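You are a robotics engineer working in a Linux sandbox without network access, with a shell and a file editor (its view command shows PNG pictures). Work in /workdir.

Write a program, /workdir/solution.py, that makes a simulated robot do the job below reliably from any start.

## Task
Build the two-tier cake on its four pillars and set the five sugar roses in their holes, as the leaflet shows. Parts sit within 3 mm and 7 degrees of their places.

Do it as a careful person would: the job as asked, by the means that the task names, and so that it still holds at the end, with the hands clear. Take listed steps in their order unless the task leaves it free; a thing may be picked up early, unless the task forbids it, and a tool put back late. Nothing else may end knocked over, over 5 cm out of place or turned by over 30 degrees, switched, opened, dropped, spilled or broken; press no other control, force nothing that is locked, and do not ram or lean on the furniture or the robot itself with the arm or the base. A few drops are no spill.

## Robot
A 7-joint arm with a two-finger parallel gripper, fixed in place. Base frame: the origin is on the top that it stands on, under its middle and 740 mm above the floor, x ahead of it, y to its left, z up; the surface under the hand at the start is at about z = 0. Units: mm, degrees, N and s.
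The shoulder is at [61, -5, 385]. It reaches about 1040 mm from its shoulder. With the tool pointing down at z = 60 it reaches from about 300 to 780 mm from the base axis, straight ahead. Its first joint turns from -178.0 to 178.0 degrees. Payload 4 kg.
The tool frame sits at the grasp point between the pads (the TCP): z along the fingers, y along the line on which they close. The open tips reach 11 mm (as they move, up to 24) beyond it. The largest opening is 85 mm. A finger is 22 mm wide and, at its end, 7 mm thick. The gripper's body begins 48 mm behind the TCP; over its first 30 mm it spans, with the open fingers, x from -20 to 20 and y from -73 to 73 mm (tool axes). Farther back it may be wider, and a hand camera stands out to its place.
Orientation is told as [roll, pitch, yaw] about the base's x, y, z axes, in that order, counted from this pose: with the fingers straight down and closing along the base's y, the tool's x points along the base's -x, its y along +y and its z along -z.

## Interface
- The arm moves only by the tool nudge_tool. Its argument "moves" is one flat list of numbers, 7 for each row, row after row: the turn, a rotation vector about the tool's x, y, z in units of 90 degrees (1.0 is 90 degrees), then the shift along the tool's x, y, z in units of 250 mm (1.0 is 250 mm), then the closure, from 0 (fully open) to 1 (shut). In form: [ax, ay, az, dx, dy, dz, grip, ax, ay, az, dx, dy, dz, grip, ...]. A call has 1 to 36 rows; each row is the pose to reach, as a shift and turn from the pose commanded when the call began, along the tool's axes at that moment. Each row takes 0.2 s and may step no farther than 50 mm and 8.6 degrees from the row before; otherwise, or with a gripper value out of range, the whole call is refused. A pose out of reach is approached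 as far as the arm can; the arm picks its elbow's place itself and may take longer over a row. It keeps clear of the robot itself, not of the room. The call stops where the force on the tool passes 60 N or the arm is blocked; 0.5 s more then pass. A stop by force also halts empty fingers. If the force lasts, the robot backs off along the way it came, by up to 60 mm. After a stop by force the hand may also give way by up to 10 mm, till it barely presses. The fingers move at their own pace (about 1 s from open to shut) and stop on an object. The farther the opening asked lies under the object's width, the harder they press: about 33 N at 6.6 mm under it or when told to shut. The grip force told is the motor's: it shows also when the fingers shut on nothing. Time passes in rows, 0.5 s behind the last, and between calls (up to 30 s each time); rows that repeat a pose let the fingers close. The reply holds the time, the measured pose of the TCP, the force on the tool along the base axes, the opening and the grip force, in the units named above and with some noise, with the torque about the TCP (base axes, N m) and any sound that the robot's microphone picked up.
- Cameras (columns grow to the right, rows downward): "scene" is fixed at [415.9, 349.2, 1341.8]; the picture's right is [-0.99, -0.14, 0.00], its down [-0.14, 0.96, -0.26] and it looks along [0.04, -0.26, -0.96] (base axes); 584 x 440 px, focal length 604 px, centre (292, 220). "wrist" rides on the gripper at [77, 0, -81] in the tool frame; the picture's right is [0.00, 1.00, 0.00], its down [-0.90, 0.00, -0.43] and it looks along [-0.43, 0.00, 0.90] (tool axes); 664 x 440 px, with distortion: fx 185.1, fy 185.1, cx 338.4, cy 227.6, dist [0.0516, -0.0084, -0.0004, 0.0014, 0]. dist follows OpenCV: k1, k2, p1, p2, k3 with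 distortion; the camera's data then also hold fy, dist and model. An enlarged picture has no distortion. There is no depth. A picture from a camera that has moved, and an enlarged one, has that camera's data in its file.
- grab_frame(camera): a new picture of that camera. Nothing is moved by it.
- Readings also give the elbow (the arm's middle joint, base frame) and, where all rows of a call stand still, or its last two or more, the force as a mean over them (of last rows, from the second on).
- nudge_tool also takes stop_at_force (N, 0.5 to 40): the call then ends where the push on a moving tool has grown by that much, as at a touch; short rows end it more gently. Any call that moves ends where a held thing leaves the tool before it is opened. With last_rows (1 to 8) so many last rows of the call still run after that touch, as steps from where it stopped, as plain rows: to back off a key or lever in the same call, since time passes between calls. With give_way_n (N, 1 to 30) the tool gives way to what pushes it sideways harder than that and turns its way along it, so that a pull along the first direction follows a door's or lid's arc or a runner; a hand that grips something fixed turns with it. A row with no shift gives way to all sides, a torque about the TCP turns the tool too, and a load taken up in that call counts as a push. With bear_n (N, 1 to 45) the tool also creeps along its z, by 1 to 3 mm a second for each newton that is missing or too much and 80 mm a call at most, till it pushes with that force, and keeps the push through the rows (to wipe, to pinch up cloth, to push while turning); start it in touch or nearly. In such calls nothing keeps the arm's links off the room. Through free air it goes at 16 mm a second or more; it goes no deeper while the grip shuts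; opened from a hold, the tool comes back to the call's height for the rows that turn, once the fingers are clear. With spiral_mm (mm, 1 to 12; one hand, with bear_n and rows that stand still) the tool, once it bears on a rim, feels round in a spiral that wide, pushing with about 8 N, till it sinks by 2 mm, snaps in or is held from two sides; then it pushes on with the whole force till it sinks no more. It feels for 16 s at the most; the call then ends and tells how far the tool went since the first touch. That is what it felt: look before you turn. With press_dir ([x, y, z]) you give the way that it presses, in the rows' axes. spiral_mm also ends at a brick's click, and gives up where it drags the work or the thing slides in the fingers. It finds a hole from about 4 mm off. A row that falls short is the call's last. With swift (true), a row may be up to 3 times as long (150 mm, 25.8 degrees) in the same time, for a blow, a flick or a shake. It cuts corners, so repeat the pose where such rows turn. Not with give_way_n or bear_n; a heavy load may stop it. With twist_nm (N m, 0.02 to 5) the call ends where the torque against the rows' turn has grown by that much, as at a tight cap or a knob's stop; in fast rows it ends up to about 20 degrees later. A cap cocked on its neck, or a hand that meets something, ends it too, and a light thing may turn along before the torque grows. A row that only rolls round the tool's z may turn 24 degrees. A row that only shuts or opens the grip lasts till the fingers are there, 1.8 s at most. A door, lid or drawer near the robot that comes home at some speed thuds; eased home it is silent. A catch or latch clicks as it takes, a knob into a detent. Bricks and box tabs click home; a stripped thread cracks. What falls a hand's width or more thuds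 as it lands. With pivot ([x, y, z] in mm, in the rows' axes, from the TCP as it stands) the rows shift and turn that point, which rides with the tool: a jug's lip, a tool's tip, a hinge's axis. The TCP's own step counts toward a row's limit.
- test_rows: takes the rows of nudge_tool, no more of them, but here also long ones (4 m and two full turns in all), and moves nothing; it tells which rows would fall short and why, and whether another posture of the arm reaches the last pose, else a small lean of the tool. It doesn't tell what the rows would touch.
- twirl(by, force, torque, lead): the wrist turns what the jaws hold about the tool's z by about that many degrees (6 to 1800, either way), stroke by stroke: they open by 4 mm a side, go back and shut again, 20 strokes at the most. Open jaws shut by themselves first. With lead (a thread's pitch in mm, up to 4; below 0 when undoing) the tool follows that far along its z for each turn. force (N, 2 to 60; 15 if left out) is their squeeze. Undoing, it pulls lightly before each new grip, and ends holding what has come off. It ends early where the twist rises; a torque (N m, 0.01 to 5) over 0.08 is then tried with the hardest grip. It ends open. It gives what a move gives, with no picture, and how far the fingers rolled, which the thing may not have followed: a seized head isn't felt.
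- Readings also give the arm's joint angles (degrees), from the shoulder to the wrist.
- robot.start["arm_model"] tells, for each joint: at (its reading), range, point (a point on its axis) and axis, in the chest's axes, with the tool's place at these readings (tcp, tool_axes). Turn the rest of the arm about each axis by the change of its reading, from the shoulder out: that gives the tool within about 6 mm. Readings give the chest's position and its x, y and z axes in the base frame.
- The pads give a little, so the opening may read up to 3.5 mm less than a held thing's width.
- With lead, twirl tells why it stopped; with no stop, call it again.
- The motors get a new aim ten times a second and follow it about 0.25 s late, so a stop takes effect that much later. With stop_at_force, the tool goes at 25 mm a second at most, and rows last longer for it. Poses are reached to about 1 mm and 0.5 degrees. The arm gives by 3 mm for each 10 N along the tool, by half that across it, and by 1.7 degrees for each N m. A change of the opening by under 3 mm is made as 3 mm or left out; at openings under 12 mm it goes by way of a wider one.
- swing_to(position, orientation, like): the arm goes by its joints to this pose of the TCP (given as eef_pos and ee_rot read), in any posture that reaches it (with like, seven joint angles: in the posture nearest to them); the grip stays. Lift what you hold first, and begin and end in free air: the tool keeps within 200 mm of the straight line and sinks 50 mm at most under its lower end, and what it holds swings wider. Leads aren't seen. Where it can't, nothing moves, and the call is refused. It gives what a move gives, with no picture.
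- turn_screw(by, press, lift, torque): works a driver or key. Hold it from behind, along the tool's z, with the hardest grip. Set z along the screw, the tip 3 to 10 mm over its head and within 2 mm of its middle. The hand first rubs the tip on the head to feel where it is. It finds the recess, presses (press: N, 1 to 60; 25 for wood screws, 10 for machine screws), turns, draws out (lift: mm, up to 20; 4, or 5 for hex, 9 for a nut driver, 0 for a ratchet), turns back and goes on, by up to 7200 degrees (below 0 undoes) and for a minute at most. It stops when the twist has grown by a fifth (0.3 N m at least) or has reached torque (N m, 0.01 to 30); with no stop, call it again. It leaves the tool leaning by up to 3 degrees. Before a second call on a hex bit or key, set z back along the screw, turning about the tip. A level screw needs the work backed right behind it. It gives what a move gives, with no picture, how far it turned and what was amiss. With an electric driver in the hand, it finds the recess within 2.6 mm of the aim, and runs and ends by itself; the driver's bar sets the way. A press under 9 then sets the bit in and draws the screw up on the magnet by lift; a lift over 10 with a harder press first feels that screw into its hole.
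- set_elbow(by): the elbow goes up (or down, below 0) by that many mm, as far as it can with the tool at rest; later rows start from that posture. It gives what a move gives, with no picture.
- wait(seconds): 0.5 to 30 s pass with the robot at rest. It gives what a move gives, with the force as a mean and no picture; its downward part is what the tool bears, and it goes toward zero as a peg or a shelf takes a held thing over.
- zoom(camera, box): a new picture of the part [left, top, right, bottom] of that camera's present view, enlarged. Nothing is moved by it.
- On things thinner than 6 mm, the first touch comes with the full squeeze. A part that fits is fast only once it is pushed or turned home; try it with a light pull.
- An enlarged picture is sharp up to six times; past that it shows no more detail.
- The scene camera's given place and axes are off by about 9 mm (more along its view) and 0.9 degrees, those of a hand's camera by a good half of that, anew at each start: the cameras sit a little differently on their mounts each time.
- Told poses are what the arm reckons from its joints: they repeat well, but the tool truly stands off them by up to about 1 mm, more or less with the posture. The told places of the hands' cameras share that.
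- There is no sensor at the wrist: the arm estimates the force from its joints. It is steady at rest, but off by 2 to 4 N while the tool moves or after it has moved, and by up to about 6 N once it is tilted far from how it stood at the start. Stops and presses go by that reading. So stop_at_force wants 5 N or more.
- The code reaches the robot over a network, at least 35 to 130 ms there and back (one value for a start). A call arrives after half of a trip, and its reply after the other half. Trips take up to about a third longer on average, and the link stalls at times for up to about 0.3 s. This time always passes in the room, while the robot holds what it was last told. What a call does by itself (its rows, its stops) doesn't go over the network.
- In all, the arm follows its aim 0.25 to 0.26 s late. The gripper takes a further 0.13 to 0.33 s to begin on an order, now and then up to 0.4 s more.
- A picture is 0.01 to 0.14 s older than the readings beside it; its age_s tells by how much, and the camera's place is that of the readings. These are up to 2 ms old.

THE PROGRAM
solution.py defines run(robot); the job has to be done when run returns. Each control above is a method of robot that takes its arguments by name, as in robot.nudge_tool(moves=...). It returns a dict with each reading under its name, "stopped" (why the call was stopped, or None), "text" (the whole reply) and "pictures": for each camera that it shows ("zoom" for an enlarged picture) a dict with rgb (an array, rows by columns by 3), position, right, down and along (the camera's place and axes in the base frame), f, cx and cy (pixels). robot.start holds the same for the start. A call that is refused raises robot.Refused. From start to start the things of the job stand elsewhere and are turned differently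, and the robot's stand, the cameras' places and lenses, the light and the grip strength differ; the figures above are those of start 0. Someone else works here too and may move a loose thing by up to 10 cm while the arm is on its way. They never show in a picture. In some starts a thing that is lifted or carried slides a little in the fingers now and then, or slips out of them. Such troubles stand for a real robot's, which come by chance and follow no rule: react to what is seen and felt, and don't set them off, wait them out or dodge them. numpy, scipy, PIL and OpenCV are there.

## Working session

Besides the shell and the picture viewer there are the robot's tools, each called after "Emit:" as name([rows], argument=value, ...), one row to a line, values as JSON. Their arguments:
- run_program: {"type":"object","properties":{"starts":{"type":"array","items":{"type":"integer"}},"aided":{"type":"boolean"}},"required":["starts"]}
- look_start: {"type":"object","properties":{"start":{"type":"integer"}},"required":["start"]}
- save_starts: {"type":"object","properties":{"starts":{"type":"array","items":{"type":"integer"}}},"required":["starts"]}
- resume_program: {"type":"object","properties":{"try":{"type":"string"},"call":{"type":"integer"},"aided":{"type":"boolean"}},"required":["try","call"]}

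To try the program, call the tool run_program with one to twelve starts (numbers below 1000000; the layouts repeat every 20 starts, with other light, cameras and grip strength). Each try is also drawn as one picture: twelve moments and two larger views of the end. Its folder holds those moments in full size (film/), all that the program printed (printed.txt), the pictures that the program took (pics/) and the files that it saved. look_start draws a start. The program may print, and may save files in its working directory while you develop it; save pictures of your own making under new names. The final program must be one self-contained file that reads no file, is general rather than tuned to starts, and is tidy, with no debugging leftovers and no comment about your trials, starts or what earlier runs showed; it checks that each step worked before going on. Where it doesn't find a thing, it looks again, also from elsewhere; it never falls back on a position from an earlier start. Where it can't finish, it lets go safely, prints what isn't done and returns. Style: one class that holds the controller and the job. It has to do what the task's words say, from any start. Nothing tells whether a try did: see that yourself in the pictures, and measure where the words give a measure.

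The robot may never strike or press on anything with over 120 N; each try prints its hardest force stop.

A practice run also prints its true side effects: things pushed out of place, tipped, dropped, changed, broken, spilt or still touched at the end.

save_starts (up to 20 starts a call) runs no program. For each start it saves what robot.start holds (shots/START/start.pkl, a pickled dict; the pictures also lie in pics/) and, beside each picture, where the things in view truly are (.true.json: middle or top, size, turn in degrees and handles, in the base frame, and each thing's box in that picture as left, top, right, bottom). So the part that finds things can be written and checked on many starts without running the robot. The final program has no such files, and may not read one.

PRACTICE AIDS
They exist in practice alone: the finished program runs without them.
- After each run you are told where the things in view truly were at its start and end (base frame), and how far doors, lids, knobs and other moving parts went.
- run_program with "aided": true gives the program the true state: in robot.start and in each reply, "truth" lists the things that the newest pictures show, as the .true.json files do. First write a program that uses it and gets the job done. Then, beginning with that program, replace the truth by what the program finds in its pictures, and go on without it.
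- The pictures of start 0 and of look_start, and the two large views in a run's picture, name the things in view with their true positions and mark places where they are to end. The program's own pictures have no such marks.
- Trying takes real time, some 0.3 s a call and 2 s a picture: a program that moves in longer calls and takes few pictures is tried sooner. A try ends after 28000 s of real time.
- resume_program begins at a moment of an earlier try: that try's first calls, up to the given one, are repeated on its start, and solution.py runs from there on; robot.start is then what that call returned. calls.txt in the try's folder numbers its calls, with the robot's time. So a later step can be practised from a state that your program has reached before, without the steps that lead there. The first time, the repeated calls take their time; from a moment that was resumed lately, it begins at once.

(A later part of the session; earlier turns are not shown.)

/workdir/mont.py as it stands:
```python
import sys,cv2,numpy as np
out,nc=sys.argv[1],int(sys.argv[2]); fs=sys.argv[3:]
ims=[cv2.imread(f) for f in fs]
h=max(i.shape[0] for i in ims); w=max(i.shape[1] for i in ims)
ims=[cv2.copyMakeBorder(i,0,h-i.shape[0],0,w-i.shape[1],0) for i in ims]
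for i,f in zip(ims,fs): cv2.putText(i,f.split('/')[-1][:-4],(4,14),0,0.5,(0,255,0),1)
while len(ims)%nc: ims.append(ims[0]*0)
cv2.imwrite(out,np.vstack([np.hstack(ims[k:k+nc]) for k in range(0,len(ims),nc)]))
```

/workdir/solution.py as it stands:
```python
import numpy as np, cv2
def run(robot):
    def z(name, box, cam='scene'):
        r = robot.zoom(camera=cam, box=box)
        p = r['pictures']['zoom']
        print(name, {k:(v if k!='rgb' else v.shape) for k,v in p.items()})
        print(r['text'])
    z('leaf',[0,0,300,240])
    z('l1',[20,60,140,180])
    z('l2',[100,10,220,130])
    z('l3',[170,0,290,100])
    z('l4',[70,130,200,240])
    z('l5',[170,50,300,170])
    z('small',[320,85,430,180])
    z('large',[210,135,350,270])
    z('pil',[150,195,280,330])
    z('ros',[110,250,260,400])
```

View /workdir/tmp/a.png

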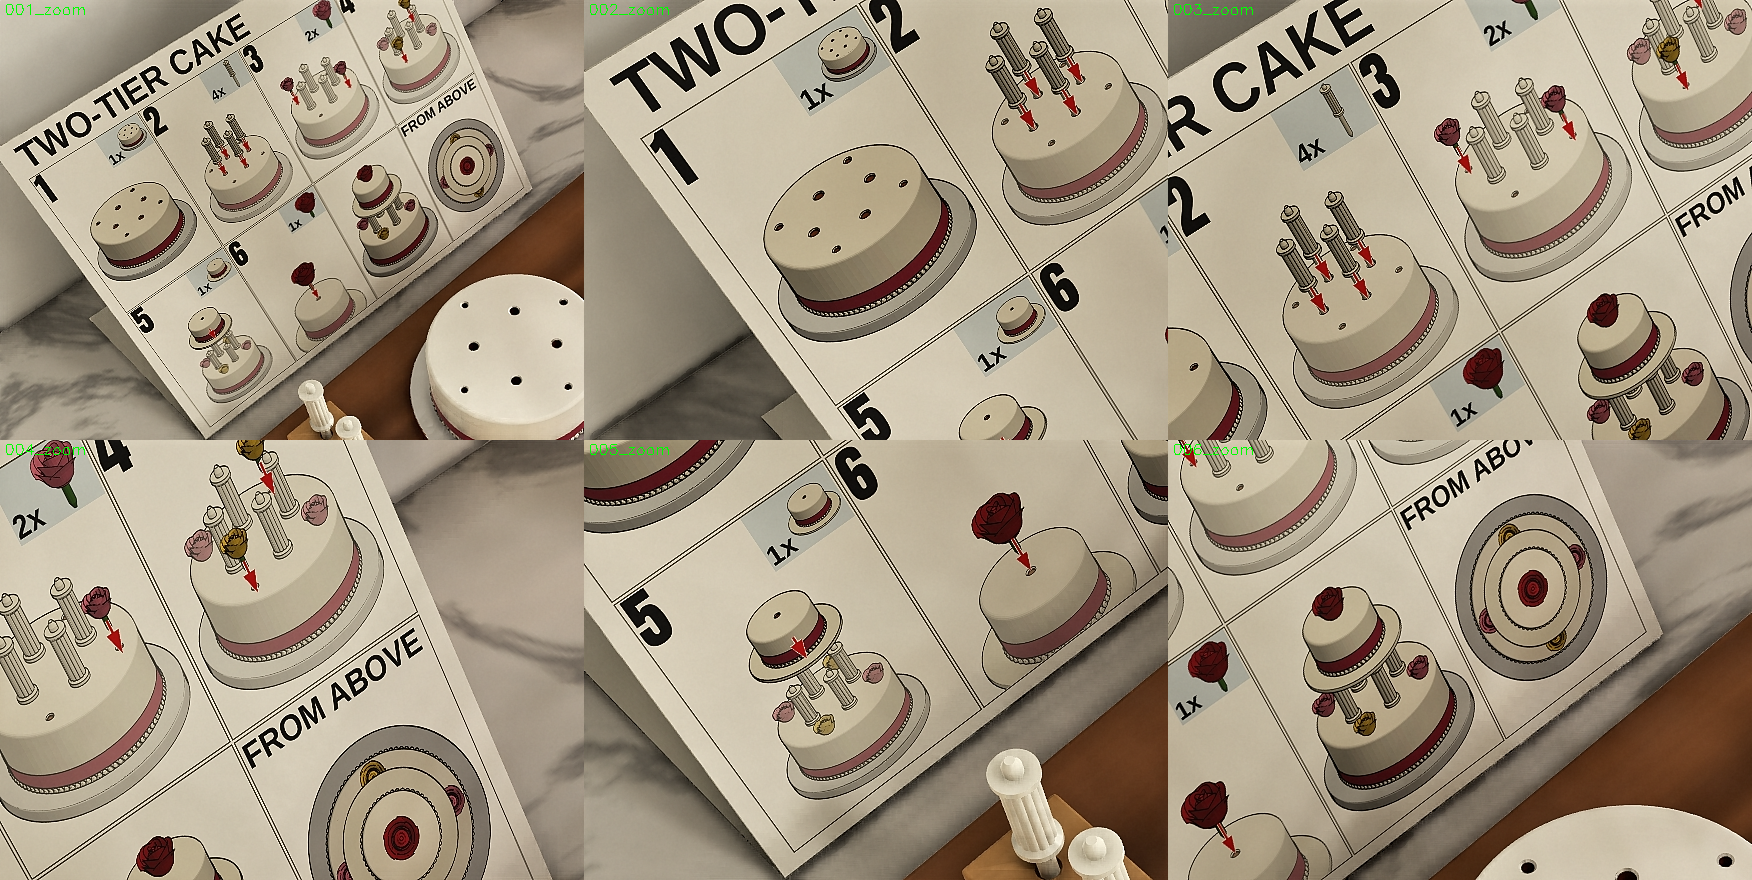

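View /workdir/tmp/b.png

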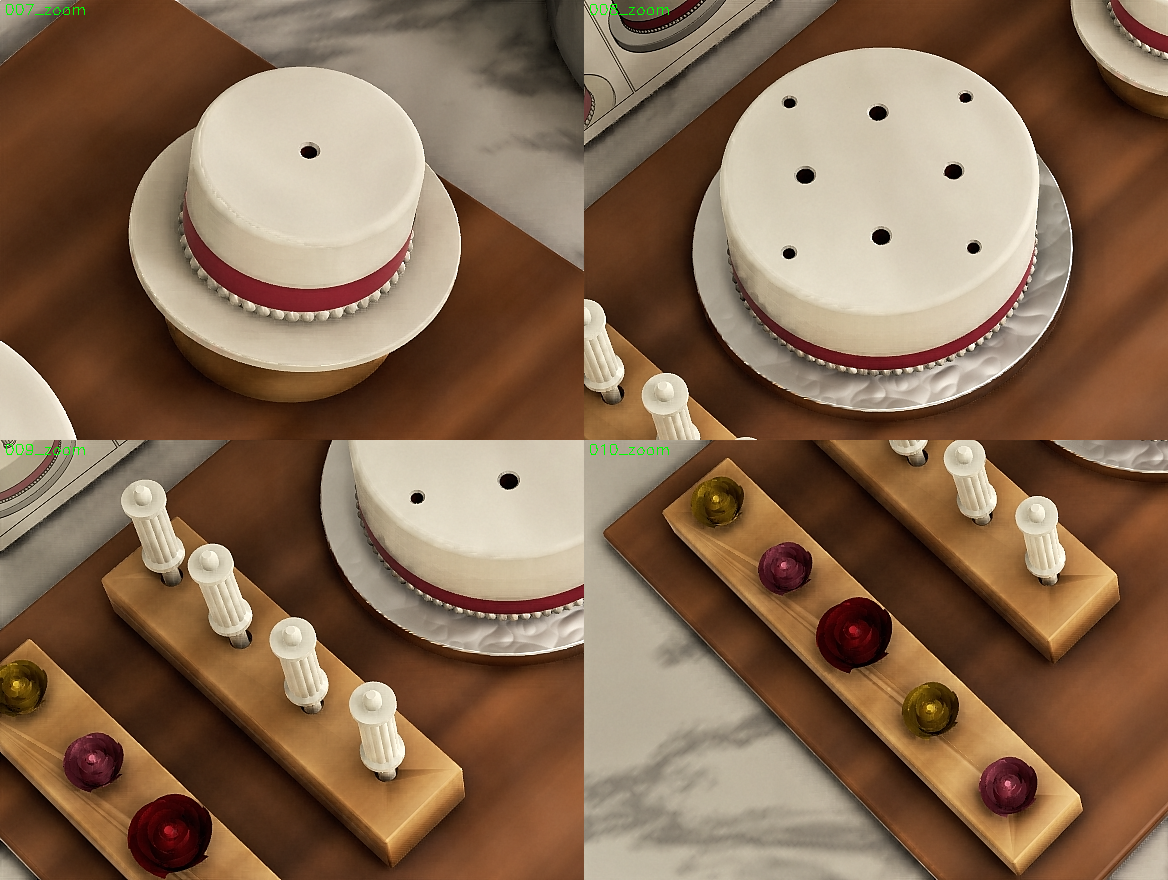

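```bash
cd /workdir; cat > base.py <<'E'
import numpy as np, cv2, pickle, time
from scipy.spatial.transform import Rotation as Rot
R0=np.diag([-1.,1,-1])
def rpy(r): return Rot.from_euler('xyz',r,degrees=True).as_matrix()@R0
def torpy(R): return Rot.from_matrix(R@R0).as_euler('xyz',degrees=True)
def down(yaw,pitch=0,roll=0): return rpy([roll,pitch,yaw])
class Dev:
    def __init__(s,robot):
        s.r=robot; s.grip=0.; s.take(robot.start); s.log=[]
        s.truth=robot.start.get('truth')
        s.cp,s.cR=s.p.copy(),s.R.copy()
    def take(s,r):
        if 'eef_pos' in r:
            s.last=r; s.p=np.array(r['eef_pos'],float); s.R=rpy(r['ee_rot'])
        if r.get('truth'): s.truth=r['truth']
        return r
    def things(s,name):
        t=s.truth['things'] if isinstance(s.truth,dict) else s.truth
        return [x for x in t if name in x['name']]
    def show(s,tag=''):
        r=s.last
        print(tag,'t',r['t'],r['eef_pos'],r['ee_rot'],'F',r['contact_force'],'T',r['torque'],'w',r['width'],r['grasp_force'],'J',r['joint angles'],r['stopped'],list(r.get('pictures',{})))
    def move(s,p=None,R=None,grip=None,step=40,astep=7,hold=0,**kw):
        p=s.p if p is None else np.array(p,float); R=s.R if R is None else R
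        if grip is not None: s.grip=grip
        while True:
            d=s.R.T@(p-s.p); rv=Rot.from_matrix(s.R.T@R).as_rotvec(degrees=True)
            n=max(1,int(np.ceil(max(np.linalg.norm(d)/step,np.linalg.norm(rv)/astep))))
            m=min(n,36-hold)
            ks=list(range(1,m+1))+[m]*hold
            rows=[v for k in ks for v in [*(rv*k/n/90),*(d*k/n/250),s.grip]]
            r=s.take(s.r.nudge_tool(moves=[float(v) for v in rows],**kw))
            if m==n or r['stopped']: return r
    def shot(s,name,box=None,cam='wrist'):
        r=s.r.grab_frame(camera=cam) if box is None else s.r.zoom(camera=cam,box=[float(b) for b in box])
        s.take(r)
        pic=r['pictures']['zoom' if box is not None else cam]
        cv2.imwrite(name+'.png',pic['rgb'][...,::-1])
        pickle.dump(dict(pic=dict(pic),p=s.p,R=s.R,truth=s.truth),open(name+'.pkl','wb'))
        return pic
E
cat base.py > solution.py; cat >> solution.py <<'E'
def run(robot):
    d=Dev(robot)
    print(type(d.truth))
    t0=time.time()
    d.move([420,-69,260],down(0)); d.show('a'); print(d.last['text']); print(d.last.keys(), time.time()-t0)
    d.shot('w0'); d.shot('w0z',[230,100,450,250])
    d.move([488,-69,200],down(0)); d.show('b')
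    d.shot('w1'); d.shot('w1z',[230,60,450,210])
    d.move([488,-69,200],down(90)); d.show('b')
    d.shot('w2'); d.shot('w2z',[230,60,450,210])
    d.move([488,-69,200],down(-90)); d.show('b')
    d.shot('w3'); d.shot('w3z',[230,60,450,210])
    d.move([282,-47,200],down(-90)); d.show('b')
    d.shot('w4'); d.shot('w4z',[230,60,450,210])
    d.move([282,-47,200],down(0)); d.show('b')
    d.move([640,-47,200],down(0)); d.show('b')
    d.shot('w5'); d.shot('w5z',[230,60,450,210])
    d.move([740,-29,150],down(0)); d.show('b')
    d.shot('w6'); d.shot('w6z',[230,60,450,210])
    for g in [0.2,0.4,0.6,0.8,0.9,1.0]:
        d.move(grip=g); d.show('g%.1f'%g)
    d.shot('w7');d.shot('s7',cam='scene')
E
```

```text
(no output)
```

Emit:
run_program(starts=[7], aided=true)

```text
start 7: the program ran to its end; ended at 28 s after 30 calls; force stops 0; side effects: none; picture: runs/004_start7/film.png
truly, at the start (base frame, mm): large iced cake middle [488.0, -69.0, 50.0], turned -178.0 degrees; cake pillar middle [645.0, 12.0, 73.0], turned -178.0 degrees; cake pillar middle [648.0, -37.0, 73.0], turned -178.0 degrees; cake pillar middle [650.0, -89.0, 73.0], turned -178.0 degrees; cake pillar middle [651.0, -138.0, 73.0], turned -178.0 degrees; pink sugar rose middle [732.0, 81.0, 39.0], turned -178.0 degrees; pink sugar rose middle [739.0, -84.0, 39.0], turned -178.0 degrees; yellow sugar rose middle [735.0, 26.0, 39.0], turned -178.0 degrees; yellow sugar rose middle [741.0, -139.0, 39.0], turned -178.0 degrees; small iced cake middle [282.0, -47.0, 74.0], turned -178.0 degrees; red sugar rose middle [737.0, -29.0, 42.0], turned -178.0 degrees; beech riser middle [282.0, -47.0, 28.0], turned -178.0 degrees; wooden pastry board middle [487.0, -39.0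, 6.0], turned -178.0 degrees
truly, at the end (base frame, mm): large iced cake middle [488.0, -69.0, 50.0], turned -178.0 degrees; cake pillar middle [645.0, 12.0, 73.0], turned -178.0 degrees; cake pillar middle [648.0, -37.0, 73.0], turned -178.0 degrees; cake pillar middle [650.0, -89.0, 73.0], turned -178.0 degrees; cake pillar middle [651.0, -138.0, 73.0], turned -178.0 degrees; pink sugar rose middle [732.0, 81.0, 39.0], turned -178.0 degrees; pink sugar rose middle [739.0, -84.0, 39.0], turned -178.0 degrees; yellow sugar rose middle [735.0, 26.0, 39.0], turned -178.0 degrees; yellow sugar rose middle [741.0, -139.0, 39.0], turned -178.0 degrees; small iced cake middle [282.0, -47.0, 74.0], turned -178.0 degrees; red sugar rose middle [737.0, -29.0, 42.0], turned -178.0 degrees; rose holder middle [737.0, -29.0, 25.0], turned -178.0 degrees; pillar holder middle [648.0, -63.0, 29.0], turned -178.0 degrees; wooden pastry board middle [487.0, -39.0, 6.0], turned -178.0 degrees; tiered cake leaflet middle [514.0, -333.0, 133.0], turned -180.0 degrees
.1, 48.7, 175.7]
elbow: [183.9, -96.0, 775.0]
joints allow a turn about the tool's z of: [360.0, -60.0]
chest position: [0.1, 0.1, 384.7]
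chest axes: [[1.0, 0.0, 0.0], [0.0, 1.0, 0.0], [0.0, 0.0, 1.0]]
dict_keys(['stopped', 'text', 't', 'eef_pos', 'ee_rot', 'contact_force', 'torque', 'width', 'grasp_force', 'joint angles', 'elbow', "joints allow a turn about the tool's z of", 'chest position', 'chest axes', 'truth', 'pictures']) 1.842505693435669
b t 3.7 [488.3, -68.7, 199.7] [-0.1, 0.2, -0.1] F [-1.3, 0.0, 0.4] T [0.1, -0.27, 0.0] w 85.3 0.0 J [-33.4, 37.8, -36.5, 104.6, 29.8, 47.7, 161.9] None []
b t 6.7 [488.2, -69.2, 200.8] [-0.4, 0.0, 54.7] F [0.2, 0.8, 0.0] T [-0.21, 0.07, 0.09] w 85.3 0.0 J [-44.9, 94.1, -117.2, 104.8, 87.4, 117.3, 175.2] None []
b t 11.6 [487.0, -68.6, 200.6] [-0.2, -0.3, -90.1] F [-0.7, 1.2, 1.5] T [-0.12, 0.02, 0.02] w 85.3 0.0 J [-51.4, 69.7, -88.8, 104.2, 70.5, 84.3, 38.4] None []
b t 13.7 [281.9, -48.1, 199.7] [0.0, 0.0, -90.0] F [0.7, -0.4, 1.8] T [0.15, 0.19, 0.04] w 85.3 0.1 J [-65.7, 62.1, -99.9, 140.6, 64.6, 74.6, 16.1] None []
b t 17.0 [282.4, -46.4, 200.2] [0.5, 0.1, 0.6] F [0.9, 1.3, -0.4] T [-0.09, 0.1, 0.1] w 85.3 0.0 J [-59.3, 78.4, -113.3, 140.5, 64.5, 94.7, 95.7] None []
b t 19.4 [640.3, -49.1, 199.8] [-0.3, 0.3, -0.5] F [-2.2, 1.9, 1.2] T [-0.32, -0.23, -0.02] w 85.3 0.2 J [-33.5, 81.5, -96.8, 70.8, 84.2, 99.5, 141.3] None []
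b t 20.7 [739.6, -28.8, 151.3] [0.2, 0.0, -0.1] F [-0.5, 0.4, -0.3] T [-0.02, -0.18, 0.12] w 85.3 0.1 J [-19.3, 85.5, -93.2, 41.6, 89.2, 95.5, 157.3] None []
g0.2 t 22.1 [739.9, -29.2, 151.1] [0.1, -0.3, 0.2] F [0.0, 0.9, 0.1] T [0.03, -0.08, 0.18] w 68.4 0.1 J [-19.6, 85.5, -93.1, 42.3, 89.3, 95.1, 157.4] None []
g0.4 t 23.2 [739.9, -29.2, 151.1] [0.1, -0.3, 0.2] F [-0.1, 0.9, 0.2] T [0.03, -0.09, 0.18] w 51.3 0.1 J [-19.6, 85.5, -93.1, 42.3, 89.3, 95.1, 157.4] None []
g0.6 t 24.4 [739.9, -29.2, 151.1] [0.1, -0.3, 0.2] F [-0.1, 0.8, 0.1] T [0.04, -0.09, 0.18] w 34.5 0.2 J [-19.6, 85.5, -93.1, 42.3, 89.3, 95.1, 157.4] None []
g0.8 t 25.6 [740.0, -29.2, 151.1] [0.1, -0.3, 0.2] F [-0.1, 0.9, 0.1] T [0.03, -0.09, 0.18] w 17.1 0.1 J [-19.6, 85.5, -93.1, 42.3, 89.3, 95.1, 157.4] None []
g0.9 t 26.9 [740.0, -29.2, 151.1] [0.1, -0.3, 0.2] F [0.0, 0.8, 0.2] T [0.04, -0.06, 0.18] w 8.7 0.1 J [-19.6, 85.5, -93.1, 42.3, 89.3, 95.1, 157.4] None []
g1.0 t 28.1 [739.9, -29.2, 151.1] [0.1, -0.3, 0.2] F [0.0, 0.8, 0.1] T [0.04, -0.08, 0.18] w 0.0 24.6 J [-19.6, 85.5, -93.1, 42.3, 89.3, 95.1, 157.4] None []
```

```bash
cd /workdir; ls runs/004_start7; D=runs/004_start7; python3 mont.py tmp/a.png 3 $D/w1.png $D/w1z.png $D/w4z.png $D/w5z.png $D/w6z.png $D/w7.png; head -c 1500 $D/printed.txt
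```

```text
calls.txt
film
film.png
pics
printed.txt
s7.pkl
s7.png
solution.py
w0.pkl
w0.png
w0z.pkl
w0z.png
w1.pkl
w1.png
w1z.pkl
w1z.png
w2.pkl
w2.png
w2z.pkl
w2z.png
w3.pkl
w3.png
w3z.pkl
w3z.png
w4.pkl
w4.png
w4z.pkl
w4z.png
w5.pkl
w5.png
w5z.pkl
w5z.png
w6.pkl
w6.png
w6z.pkl
w6z.png
w7.pkl
w7.png
<class 'list'>
a t 2.4 [419.7, -69.5, 259.4] [0.2, 0.0, 0.1] F [-0.5, 0.6, 1.4] T [-0.07, -0.2, 0.01] w 85.3 0.1 J [-35.4, 22.3, -31.6, 113.1, 15.1, 48.7, 175.7] None []
t: 2.4
eef_pos: [419.7, -69.5, 259.4]
ee_rot: [0.2, 0.0, 0.1]
contact_force: [-0.5, 0.6, 1.4]
torque: [-0.07, -0.2, 0.01]
width: 85.3
grasp_force: 0.1
joint angles: [-35.4, 22.3, -31.6, 113.1, 15.1, 48.7, 175.7]
elbow: [183.9, -96.0, 775.0]
joints allow a turn about the tool's z of: [360.0, -60.0]
chest position: [0.1, 0.1, 384.7]
chest axes: [[1.0, 0.0, 0.0], [0.0, 1.0, 0.0], [0.0, 0.0, 1.0]]
dict_keys(['stopped', 'text', 't', 'eef_pos', 'ee_rot', 'contact_force', 'torque', 'width', 'grasp_force', 'joint angles', 'elbow', "joints allow a turn about the tool's z of", 'chest position', 'chest axes', 'truth', 'pictures']) 1.842505693435669
b t 3.7 [488.3, -68.7, 199.7] [-0.1, 0.2, -0.1] F [-1.3, 0.0, 0.4] T [0.1, -0.27, 0.0] w 85.3 0.0 J [-33.4, 37.8, -36.5, 104.6, 29.8, 47.7, 161.9] None []
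b t 6.7 [488.2, -69.2, 200.8] [-0.4, 0.0, 54.7] F [0.2, 0.8, 0.0] T [-0.21, 0.07, 0.09] w 85.3 0.0 J [-44.9, 94.1, -117.2, 104.8, 87.4, 117.3, 175.2] None []
b t 11.6 [487.0, -68.6, 200.6] [-0.2, -0.3, -90.1] F [-0.7, 1.2, 1.5] T [-0.12, 0.02, 0.02] w 85.3 0.0 J [-51.4, 69.7, -88.8, 104.2, 70.5, 84.3, 38.4] None []
b t 13.7 [281.9, -48.1, 199.7] [0.0, 0.0, -90.0] F [0.7, -0.4, 1.8] T [0.15, 0.19, 0.04] w 85.3 0.1 J [-65.7, 62.1, -99.9, 140.6, 64.6, 74.6, 16.1] None []
b t 17.0 [282.4, -46.4, 200.2] [0.5, 0.1, 0.6] F [0.9, 1
```

View /workdir/tmp/a.png

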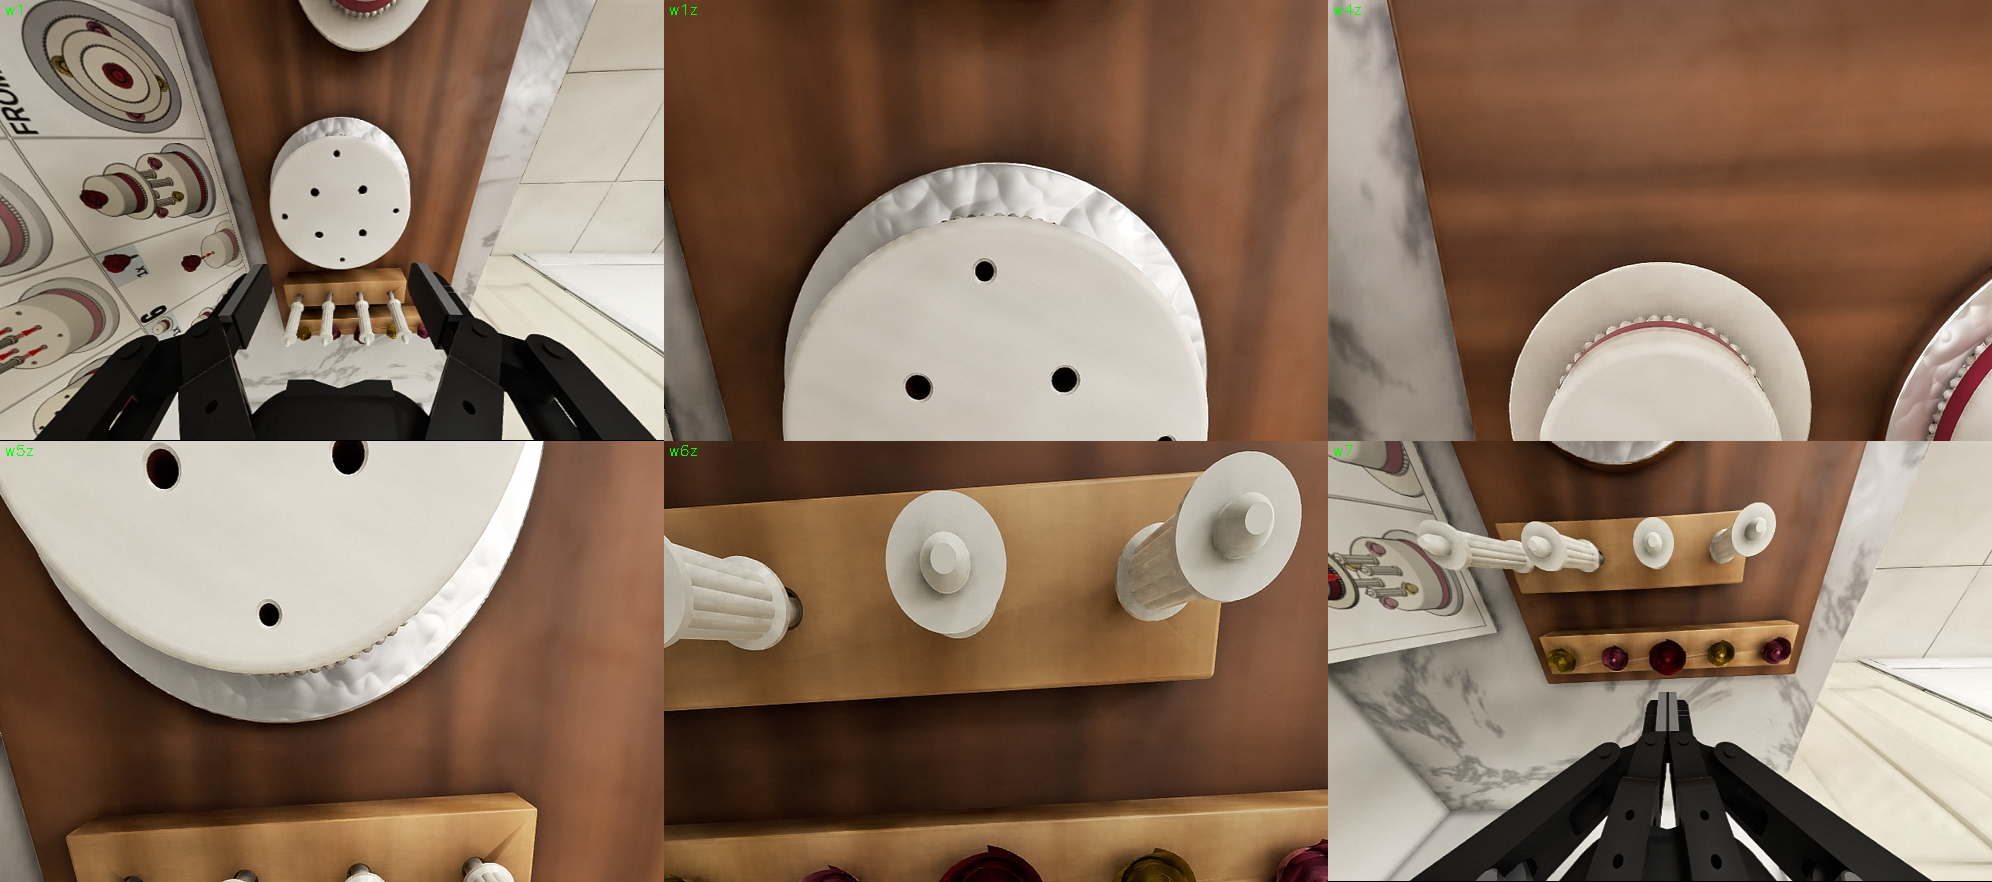

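```bash
cd /workdir; cat > geo.py <<'E'
import numpy as np, cv2, pickle
from base import *
def load(f): return pickle.load(open(f if f.endswith('.pkl') else f+'.pkl','rb'))
def axes(p): return np.array([p['right'],p['down'],p['along']])
def rays(p,uv):
    uv=np.asarray(uv,float).reshape(-1,2)
    if 'dist' in p:
        K=np.array([[p['f'],0,p['cx']],[0,p['fy'],p['cy']],[0,0,1]])
        n=cv2.undistortPoints(uv[:,None],K,np.array(p['dist'],float))[:,0]
    else: n=(uv-[p['cx'],p['cy']])/p['f']
    return np.c_[n,np.ones(len(n))]@axes(p)
def onz(p,uv,z):
    r=rays(p,uv); return p['position']+r*((z-p['position'][2])/r[:,2])[:,None]
def proj(p,X):
    c=(np.asarray(X,float).reshape(-1,3)-p['position'])@axes(p).T
    n=c[:,:2]/c[:,2:]
    if 'dist' in p:
        K=np.array([[p['f'],0,p['cx']],[0,p['fy'],p['cy']],[0,0,1]])
        return cv2.projectPoints(c,np.zeros(3),np.zeros(3),K,np.array(p['dist'],float))[0][:,0]
    return n*p['f']+[p['cx'],p['cy']]
E
python3 - <<'E'
from geo import *
np.set_printoptions(precision=2,suppress=True,linewidth=150)
for n in ['w0','w1','w2','w3','w1z','w5z']:
    d=load('runs/004_start7/'+n); p=d['pic']
    g=cv2.cvtColor(p['rgb'],cv2.COLOR_RGB2GRAY)
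    k,lab,st,ce=cv2.connectedComponentsWithStats((g<100).astype(np.uint8))
    X=onz(p,ce,87)
    print(n,{k:v for k,v in p.items() if k in('f','cx','cy')}, d['R'].T@(p['position']-d['p']), (axes(p)@d['R']).round(4).tolist())
    for i in range(1,k):
        if np.linalg.norm(X[i,:2]-[488,-69])<74 and st[i,4]>4:
            pts=onz(p,np.argwhere(lab==i)[:,::-1],87)
            e=X[i,:2]-[488,-69]
            print('  ',e,np.linalg.norm(e).round(2),np.degrees(np.arctan2(e[1],e[0])).round(1),'dia',(4*pts[:,:2].std(0)))
# small cake sizes
import json
p=json.load(open('runs/003_start7/pics/007_zoom.json')); p={k:np.array(v) for k,v in p.items()}
print(onz(p,[[191,160],[424,160]],100), onz(p,[[129,232],[461,240]],48))
print(np.linalg.norm(np.diff(onz(p,[[191,160],[424,160]],100),axis=0)),np.linalg.norm(np.diff(onz(p,[[129,232],[461,240]],48),axis=0)))
for i in range(20):
    d=pickle.load(open(f'shots/{i}/start.pkl','rb')); w=d['pictures']['wrist']; R=rpy(d['ee_rot'])
    print(i,R.T@(w['position']-d['eef_pos']),w['f'],w['cx'],w['cy'],w['dist'],(axes(w)@R)[2],d['joint angles'],d['ee_rot'],d['chest position'],d['width'],d['pictures']['scene']['f'])
E
```

```text
w0 {'f': 185.1, 'cx': 338.4, 'cy': 227.6} [ 76.7    0.72 -82.4 ] [[-0.0013, 1.0, -0.0], [-0.9035, -0.0012, -0.4286], [-0.4286, -0.0005, 0.9035]]
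   [56.51  3.92] 56.65 4.0 dia [1219.46 1213.07]
   [-64.8  -0.5] 64.8 -179.6 dia [6.79 5.85]
   [-29.28  26.88] 39.75 137.4 dia [9.25 8.99]
   [-27.16 -24.18] 36.36 -138.3 dia [8.41 7.99]
   [-5.03 64.63] 64.83 94.4 dia [7.39 5.63]
   [  0.72 -59.61] 59.62 -89.3 dia [5.66 4.81]
   [20.88 29.19] 35.89 54.4 dia [7.92 8.27]
   [ 24.33 -21.31] 32.34 -41.2 dia [8.01 8.32]
   [59.05  5.22] 59.28 5.1 dia [4.25 5.59]
w1 {'f': 185.1, 'cx': 338.4, 'cy': 227.6} [ 76.69   0.82 -82.03] [[0.0007, 1.0, -0.0003], [-0.9033, 0.0006, -0.4289], [-0.4289, 0.0006, 0.9033]]
   [45.76  5.98] 46.15 7.4 dia [933.94 875.64]
   [-64.31  -0.92] 64.32 -179.2 dia [6.26 5.96]
   [-29.02  26.22] 39.12 137.9 dia [8.73 9.34]
   [-26.55 -24.49] 36.12 -137.3 dia [8.83 8.9 ]
   [-5.63 64.24] 64.48 95.0 dia [5.26 6.27]
   [  1.37 -59.94] 59.96 -88.7 dia [6.25 7.2 ]
   [21.8  28.83] 36.14 52.9 dia [9.14 8.57]
   [ 24.35 -22.29] 33.01 -42.5 dia [8.16 9.61]
   [59.61  5.32] 59.85 5.1 dia [4.6  6.13]
w2 {'f': 185.1, 'cx': 338.4, 'cy': 227.6} [ 76.33   0.28 -82.4 ] [[-0.0003, 1.0, -0.002], [-0.9027, -0.0011, -0.4303], [-0.4303, 0.0016, 0.9027]]
   [ 9.25 56.36] 57.12 80.7 dia [927.62 878.78]
   [  1.58 -62.3 ] 62.32 -88.5 dia [5.95 7.1 ]
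   [-26.03 -27.07] 37.55 -133.9 dia [9.05 9.68]
   [-63.76  -3.07] 63.83 -177.2 dia [6.02 6.54]
   [ 25.25 -24.11] 34.91 -43.7 dia [8.36 9.31]
   [-28.37  24.45] 37.45 139.3 dia [9.43 8.59]
   [22.41 26.78] 34.92 50.1 dia [7.97 8.72]
   [60.23  3.16] 60.32 3.0 dia [5.8  6.57]
   [-4.97 62.17] 62.36 94.6 dia [6.21 6.37]
w3 {'f': 185.1, 'cx': 338.4, 'cy': 227.6} [ 77.07   0.58 -82.51] [[-0.0001, 1.0, 0.0021], [-0.9032, 0.0007, -0.4294], [-0.4294, -0.002, 0.9032]]
   [-14.65 -11.49] 18.62 -141.9 dia [874.05 945.91]
   [-2.65 63.96] 64.02 92.4 dia [6.46 5.52]
   [24.8  28.59] 37.85 49.1 dia [9.2 8.5]
   [-26.34  25.72] 36.81 135.7 dia [8.67 8.66]
   [62.95  4.81] 63.13 4.4 dia [5.75 5.05]
   [-61.77  -1.47] 61.79 -178.6 dia [5.6 5.6]
   [ 27.78 -22.77] 35.92 -39.3 dia [8.6  8.56]
   [-23.59 -25.47] 34.71 -132.8 dia [8.32 8.09]
   [  3.6  -60.87] 60.98 -86.6 dia [6.45 4.83]
w1z {'f': 563.9, 'cx': 328.1, 'cy': 493.0} [ 76.89   1.02 -82.13] [[0.0009, 1.0, 0.0001], [-0.9029, 0.0009, -0.4298], [-0.4298, 0.0003, 0.9029]]
   [-63.55  -1.35] 63.56 -178.8 dia [6.05 6.14]
   [-28.19  26.28] 38.54 137.0 dia [8.87 8.9 ]
   [-25.54 -24.92] 35.69 -135.7 dia [8.85 8.91]
   [-6.32 64.37] 64.68 95.6 dia [1.97 4.96]
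w5z {'f': 563.9, 'cx': 328.1, 'cy': 493.0} [ 77.34   0.7  -81.9 ] [[0.0009, 1.0, 0.0001], [-0.9014, 0.0009, -0.4331], [-0.4331, 0.0003, 0.9014]]
   [23.38 26.5 ] 35.34 48.6 dia [7.54 9.17]
   [ 25.69 -24.67] 35.62 -43.8 dia [8.83 8.81]
   [60.95  2.83] 61.01 2.7 dia [6.06 6.06]
[[277.37 -82.12 100.  ]
 [216.91 -21.68 100.  ]] [[ 283.81 -102.21   48.  ]
 [ 196.54   -9.34   48.  ]]
85.49031447152416 127.44316544137214
0 [ 77.1    0.73 -82.6 ] 185.1 338.4 227.6 [ 0.05 -0.01 -0.    0.    0.  ] [-0.43  0.    0.9 ] [8.4, 28.0, 40.1, 79.0, -17.9, 79.4, -148.3] [0.0, 0.0, 0.1] [0.0, -0.0, 384.7] 85.2 604.4
1 [ 77.5    0.34 -82.6 ] 185.1 338.4 227.6 [ 0.05 -0.01 -0.    0.    0.  ] [-0.43 -0.    0.9 ] [12.0, 27.8, 39.3, 79.1, -17.5, 79.2, -152.7] [0.0, 0.0, 0.1] [-0.0, -0.1, 384.9] 85.1 604.4
2 [ 77.56   0.09 -82.44] 185.1 338.4 227.6 [ 0.05 -0.01 -0.    0.    0.  ] [-0.43  0.    0.9 ] [22.3, 30.0, 57.9, 94.1, -26.7, 70.7, -138.7] [-0.1, -0.1, 0.1] [0.0, -0.0, 384.7] 85.3 604.4
3 [ 77.2  -0.6 -82.7] 185.1 338.4 227.6 [ 0.05 -0.01 -0.    0.    0.  ] [-0.43  0.    0.9 ] [50.6, 17.5, -4.2, 92.1, 1.3, 70.4, 124.9] [0.0, 0.0, 0.0] [0.2, -0.1, 384.7] 85.2 569.8
4 [ 77.3    0.53 -82.6 ] 185.1 338.4 227.6 [ 0.05 -0.01 -0.    0.    0.  ] [-0.43 -0.    0.9 ] [-23.9, 26.7, 19.4, 76.9, -8.7, 77.8, -136.6] [-0.1, 0.0, 0.2] [0.0, 0.0, 384.8] 85.1 547.0
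5 [ 76.7   -0.72 -82.3 ] 185.1 338.4 227.6 [ 0.05 -0.01 -0.    0.    0.  ] [-0.43  0.    0.9 ] [27.3, 35.0, 51.7, 88.5, -28.3, 70.5, -150.8] [-0.2, 0.0, 0.2] [-0.1, 0.1, 384.7] 85.1 257.9
6 [ 77.6   -0.07 -82.5 ] 185.1 338.4 227.6 [ 0.05 -0.01 -0.    0.    0.  ] [-0.43 -0.    0.9 ] [-14.3, 31.1, 25.1, 90.6, -14.4, 61.5, -136.7] [-0.1, 0.0, 0.2] [0.1, -0.2, 384.8] 85.1 532.3
7 [ 76.6   0.6 -82.2] 185.1 338.4 227.6 [ 0.05 -0.01 -0.    0.    0.  ] [-0.43  0.    0.9 ] [21.1, 21.0, -21.2, 95.6, 8.2, 64.9, 135.5] [0.0, 0.0, 0.0] [0.1, 0.1, 384.7] 85.3 588.9
8 [ 77.24   0.63 -82.57] 185.1 338.4 227.6 [ 0.05 -0.01 -0.    0.    0.  ] [-0.43 -0.    0.9 ] [-23.0, 32.9, -55.5, 93.6, 28.6, 69.1, 141.3] [0.0, 0.1, 0.1] [0.2, -0.2, 384.9] 85.2 604.4
9 [ 76.86   0.6  -82.33] 185.1 338.4 227.6 [ 0.05 -0.01 -0.    0.    0.  ] [-0.43  0.    0.9 ] [-22.3, 22.8, -48.8, 97.4, 18.4, 68.1, 148.7] [0.0, -0.1, 0.0] [-0.1, -0.1, 384.8] 85.1 604.4
10 [ 76.8  -0.5 -81.9] 185.1 338.4 227.6 [ 0.05 -0.01 -0.    0.    0.  ] [-0.43  0.    0.9 ] [-24.7, 22.8, -56.2, 92.4, 19.5, 75.3, 145.5] [0.0, 0.0, 0.0] [0.2, 0.1, 384.7] 85.1 566.8
11 [ 76.6  -0.8 -82.4] 185.1 338.4 227.6 [ 0.05 -0.01 -0.    0.    0.  ] [-0.43  0.    0.9 ] [77.4, 18.8, -4.8, 98.5, 1.8, 62.8, 97.3] [0.0, 0.0, 0.0] [0.1, -0.1, 384.9] 85.3 503.3
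12 [ 76.76   0.83 -82.33] 185.1 338.4 227.6 [ 0.05 -0.01 -0.    0.    0.  ] [-0.43 -0.    0.9 ] [22.0, 29.0, 48.8, 84.2, -22.0, 76.6, -151.7] [0.0, -0.1, 0.1] [-0.0, 0.0, 384.8] 85.1 604.4
13 [ 77.4   0.3 -82.4] 185.1 338.4 227.6 [ 0.05 -0.01 -0.    0.    0.  ] [-0.43 -0.    0.9 ] [39.1, 26.8, -4.0, 74.7, 1.8, 78.5, 136.9] [0.0, 0.0, 0.0] [0.0, 0.0, 385.0] 85.1 591.1
14 [ 77.3    0.83 -82.4 ] 185.1 338.4 227.6 [ 0.05 -0.01 -0.    0.    0.  ] [-0.43 -0.    0.9 ] [24.1, 31.6, 50.0, 83.7, -24.4, 76.0, -152.3] [0.0, 0.0, 0.1] [0.1, 0.2, 384.9] 85.1 604.4
15 [ 77.26  -0.56 -82.23] 185.1 338.4 227.6 [ 0.05 -0.01 -0.    0.    0.  ] [-0.43  0.    0.9 ] [-27.3, 40.5, -57.2, 86.0, 34.9, 72.6, 146.0] [0.0, -0.1, 0.1] [0.2, 0.1, 384.9] 85.2 604.4
16 [ 77.5    0.64 -82.5 ] 185.1 338.4 227.6 [ 0.05 -0.01 -0.    0.    0.  ] [-0.43 -0.    0.9 ] [-0.7, 19.2, -39.0, 92.8, 12.5, 72.4, 139.5] [0.0, 0.0, 0.1] [0.0, -0.2, 384.7] 85.2 511.6
17 [ 77.1   0.7 -82.7] 185.1 338.4 227.6 [ 0.05 -0.01 -0.    0.    0.  ] [-0.43  0.    0.9 ] [41.3, 19.9, -7.5, 91.2, 2.7, 69.1, 130.7] [0.0, 0.0, 0.0] [0.0, -0.0, 384.8] 85.3 604.4
18 [ 77.4   -0.24 -82.6 ] 185.1 338.4 227.6 [ 0.05 -0.01 -0.    0.    0.  ] [-0.43  0.    0.9 ] [-6.7, 19.5, -44.6, 96.1, 14.5, 70.3, 138.8] [-0.1, 0.0, 0.0] [-0.2, -0.1, 384.8] 85.2 518.1
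19 [ 76.6   0.2 -82.4] 185.1 338.4 227.6 [ 0.05 -0.01 -0.    0.    0.  ] [-0.43 -0.    0.9 ] [65.0, 14.2, -2.9, 96.7, 0.8, 69.1, 111.8] [0.0, 0.0, 0.0] [-0.1, 0.1, 384.7] 85.3 573.5
```

```bash
cd /workdir; cat > kin.py <<'E'
import numpy as np
from scipy.spatial.transform import Rotation as Rot
class Kin:
    def __init__(s,start):
        m=start['arm_model']; s.at=np.array(m['at']); s.pt=np.array(m['point']); s.ax=np.array(m['axis']); s.ax/=np.linalg.norm(s.ax,axis=1)[:,None]
        s.rng=np.array(m['range']); s.tcp=np.array(m['tcp']); s.R=np.array(m['tool_axes']).T
        s.C=np.array(start['chest axes']).T; s.c=np.array(start['chest position'])
    def fk(s,q):
        R=s.C.copy(); t=s.c.copy(); P=[];A=[]
        for p,a,d in zip(s.pt,s.ax,np.radians(q-s.at)):
            P.append(R@p+t);A.append(R@a)
            r=Rot.from_rotvec(a*d).as_matrix()
            t=t+R@(p-r@p); R=R@r
        return R@s.tcp+t,R@s.R,np.array(P),np.array(A)
    def ik(s,p,R,q0,pref=None):
        q=np.array(q0,float); pref=q.copy() if pref is None else np.array(pref,float)
        for it in range(100):
            x,M,P,A=s.fk(q)
            e=np.r_[(p-x)/300,Rot.from_matrix(R@M.T).as_rotvec()]
            J=np.vstack([np.cross(A,x-P).T/300,A.T])
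            Ji=J.T@np.linalg.inv(J@J.T+1e-4*np.eye(6))
            dq=Ji@e+(0.2 if it<70 else 0)*(np.eye(7)-Ji@J)@np.radians(pref-q)
            q=np.clip(q+np.degrees(dq*min(1,0.3/max(1e-9,abs(dq).max()))),s.rng[:,0],s.rng[:,1])
        return q,np.linalg.norm(e[:3])*300,np.degrees(np.linalg.norm(e[3:]))
E
python3 - <<'E'
from kin import *; from base import *
np.set_printoptions(precision=1,suppress=True,linewidth=150)
st=pickle.load(open('shots/7/start.pkl','rb')); K=Kin(st)
print(K.fk(np.array([-33.4, 37.8, -36.5, 104.6, 29.8, 47.7, 161.9]))[:2])
print(K.fk(np.zeros(7)))
for p in [[224,30,100],[224,30,200],[224,30,300],[450,0,100],[750,80,50],[750,-190,50],[750,-190,200]]:
  for yaw in [180,90,-90]:
    az=np.degrees(np.arctan2(p[1],p[0]))
    print(p,yaw,K.ik(np.array(p),down(yaw),[-az,30,0,90,0,60,(yaw-180+180)%360-180]))
E
```

```text
(array([488.9, -69. , 199.8]), array([[-1.,  0., -0.],
       [ 0.,  1., -0.],
       [ 0., -0., -1.]]))
(array([  60.1,    1.5, 1429.3]), array([[-1., -0., -0.],
       [ 0., -1.,  0.],
       [-0.,  0.,  1.]]), array([[  60.1,    0.1,  256.4],
       [  60.1,   -5.2,  384.7],
       [  60.1,  -11.7,  595.1],
       [  60.1,   -5.3,  805.5],
       [  60.1,    1.1, 1013.8],
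       [  60.1,    1.3, 1119.8],
       [  60.1,    1.5, 1287.2]]), array([[ 0.,  0.,  1.],
       [ 0.,  1.,  0.],
       [-0.,  0., -1.],
       [ 0.,  1.,  0.],
       [-0., -0., -1.],
       [ 0.,  1., -0.],
       [ 0., -0., -1.]]))
[224, 30, 100] 180 (array([  7.4,  34.1,  -3.3, 145. ,  -8.3, -12.8,  -2. ]), np.float64(148.20229610177287), np.float64(13.696696735481714))
[224, 30, 100] 90 (array([  7.4,  34.1,  -3.3, 145. ,  -8.3, -12.8, -92. ]), np.float64(148.26893087635423), np.float64(13.703034021766433))
[224, 30, 100] -90 (array([  7.4,  34.1,  -3.3, 145. ,  -8.3, -12.8,  88. ]), np.float64(148.1029832664438), np.float64(13.687353891354949))
[224, 30, 200] 180 (array([  0.5,   6.5, -10.2, 145. ,   3. ,  22.6, -13.5]), np.float64(64.17970720098779), np.float64(6.010218350287563))
[224, 30, 200] 90 (array([   0.5,    6.5,  -10.2,  145. ,    3. ,   22.6, -103.5]), np.float64(64.22898151454754), np.float64(6.014780317063426))
[224, 30, 200] -90 (array([  0.5,   6.5, -10.2, 145. ,   3. ,  22.6,  76.5]), np.float64(64.10559021670821), np.float64(6.003374760275729))
[224, 30, 300] 180 (array([ -2.2, -11.8,  -9.5, 138.1,  -2.4,  53.6,  -5.8]), np.float64(1.3024463484486662e-13), np.float64(1.3347317533069786e-14))
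[224, 30, 300] 90 (array([ -2.2, -11.8,  -9.5, 138.1,  -2.4,  53.6, -95.8]), np.float64(2.411662016538279e-13), np.float64(2.8385074574620214e-14))
[224, 30, 300] -90 (array([ -2.2, -11.8,  -9.5, 138.1,  -2.4,  53.6,  84.2]), np.float64(8.526512829121202e-14), np.float64(1.1091382069090207e-14))
[450, 0, 100] 180 (array([ -0.3,  41. ,  -0.1, 117.8,   0.2,  21.3,   0. ]), np.float64(3.129616110519641e-13), np.float64(3.0066792998053484e-14))
[450, 0, 100] 90 (array([ -0.3,  41. ,  -0.1, 117.8,   0.2,  21.3, -90. ]), np.float64(2.069131678945416e-13), np.float64(8.759108362940124e-15))
[450, 0, 100] -90 (array([ -0.3,  41. ,  -0.1, 117.8,   0.2,  21.3,  90. ]), np.float64(3.2155493553843715e-13), np.float64(2.192659548222913e-14))
[750, 80, 50] 180 (array([ 6.7, 75.7,  0.7, 38.5, -0.8, 65.8, -6.2]), np.float64(2.0605739337042905e-13), np.float64(2.6264857275878905e-14))
[750, 80, 50] 90 (array([  6.7,  75.7,   0.7,  38.5,  -0.8,  65.8, -96.2]), np.float64(3.19349241156093e-13), np.float64(2.591591989575048e-14))
[750, 80, 50] -90 (array([ 6.7, 75.7,  0.7, 38.5, -0.8, 65.8, 83.8]), np.float64(2.429391230020707e-13), np.float64(2.493499992778985e-14))
[750, -190, 50] 180 (array([-15.1,  80.7,   2.1,  26.5,  -2.2,  72.8,  16.1]), np.float64(2.1125954315434834e-13), np.float64(1.570911597345573e-14))
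[750, -190, 50] 90 (array([-15.1,  80.7,   2.1,  26.5,  -2.2,  72.8, -73.9]), np.float64(4.172888696992352e-13), np.float64(8.902740713937616e-15))
[750, -190, 50] -90 (array([-15.1,  80.7,   2.1,  26.5,  -2.2,  72.8, 106.1]), np.float64(1.3101760682293512e-13), np.float64(1.976332422792912e-14))
[750, -190, 200] 180 (array([-15.2,  72.4,   2.2,  17.9,  -2.1,  89.7,  15.9]), np.float64(2.4283519182169846e-13), np.float64(8.914910838433708e-15))
[750, -190, 200] 90 (array([-15.2,  72.4,   2.2,  18. ,  -2.1,  89.7, -74.1]), np.float64(2.740890397772363e-13), np.float64(2.476368158654899e-14))
[750, -190, 200] -90 (array([-15.2,  72.4,   2.2,  17.9,  -2.1,  89.7, 105.9]), np.float64(8.038873388460929e-14), np.float64(2.2108233238506812e-14))
```

```bash
cd /workdir; cat >> base.py <<'E'
    def swing(s,p,R):
        q,e,ea=s.K.ik(np.array(p,float),R,[np.degrees(np.arctan2(p[1],p[0]-60)),35,0,95,0,50,0])
        return s.take(s.r.swing_to(position=[float(v) for v in p],orientation=[float(v) for v in torpy(R)],like=[float(v) for v in q]))
    def wait(s,t=0.5): return s.take(s.r.wait(seconds=t))
    def look(s,name,X,half):
        pic=s.cam0; A=np.array([pic['right'],pic['down'],pic['along']])@s.Rs
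        c=A@(s.R.T@(np.array(X)-s.p)-[77,0,-82]); uv=c[:2]/c[2]; r2=uv@uv
        uv=uv*(1+0.0516*r2-0.0084*r2*r2)*185.1+[338.4,227.6]; h=half/c[2]*185.1
        return s.shot(name,[max(0,uv[0]-h*1.5),max(0,uv[1]-h),min(664,uv[0]+h*1.5),min(440,uv[1]+h)])
E
sed -i 's/s.cp,s.cR=s.p.copy(),s.R.copy()/s.K=Kin(robot.start) if "arm_model" in robot.start else None; s.cam0=robot.start["pictures"].get("wrist"); s.Rs=s.R/' base.py; sed -i '1i from kin import Kin' base.py
cat > mk.sh <<'E'
#!/bin/bash
(cat kin.py; grep -v '^from kin' base.py; cat $1) > solution.py
E
chmod +x mk.sh
cat > e1.py <<'E'
def run(robot):
    d=Dev(robot)
    L=np.array([488,-69,87.]); S=np.array([282,-47,104.])
    d.swing([470,-69,300],down(180)); d.show('swing'); print(d.last['text'])
    for i,(yaw,pitch,z) in enumerate([(180,0,170),(100,0,170),(260,0,170),(180,25,170),(180,-20,200),(180,0,260)]):
        d.move([L[0],L[1],z],down(yaw,pitch),hold=1); d.show('v')
        d.look('c%d'%i,L,95); 
        if i==0: print(robot.grab_frame(camera='wrist')['text'])
        d.wait(); d.show('w')
    # small cake views
    d.move([340,-47,200],down(180,-10),hold=1); d.show('s'); d.look('s0',S-[0,0,20],70)
    d.move([380,-47,200],down(180,-30),hold=1); d.show('s'); d.look('s1',S-[0,0,20],70)
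    d.move([380,60,200],down(240,-30),hold=1); d.show('s'); d.look('s2',S-[0,0,20],70)
    # pillar
    d.move([600,12,220],down(180))
    d.move([645,12,170],down(180),grip=0.5,hold=1); d.look('p0',[645,12,90],70)
    d.move([645,12,108],down(180),hold=1); d.show('pre'); d.look('p1',[645,12,80],70)
    d.move(grip=1); d.show('grip'); d.look('p2',[645,12,80],70)
    d.move([645,12,200],down(180),hold=1); d.show('lift'); d.look('p3',[645,12,160],60); d.shot('p3f')
    d.move([645,12,220],down(180,0,70),hold=1); d.show('lift')
    sc=robot.start['pictures']['scene']; A=np.array([sc['right'],sc['down'],sc['along']]); c=A@(d.p+35*d.R[:,2]-sc['position']); uv=c[:2]/c[2]*sc['f']+[sc['cx'],sc['cy']]
    d.shot('p4',[uv[0]-65,uv[1]-50,uv[0]+65,uv[1]+50],'scene')
    print(d.things('pillar'))
E
./mk.sh e1.py
```

```text
(no output)
```

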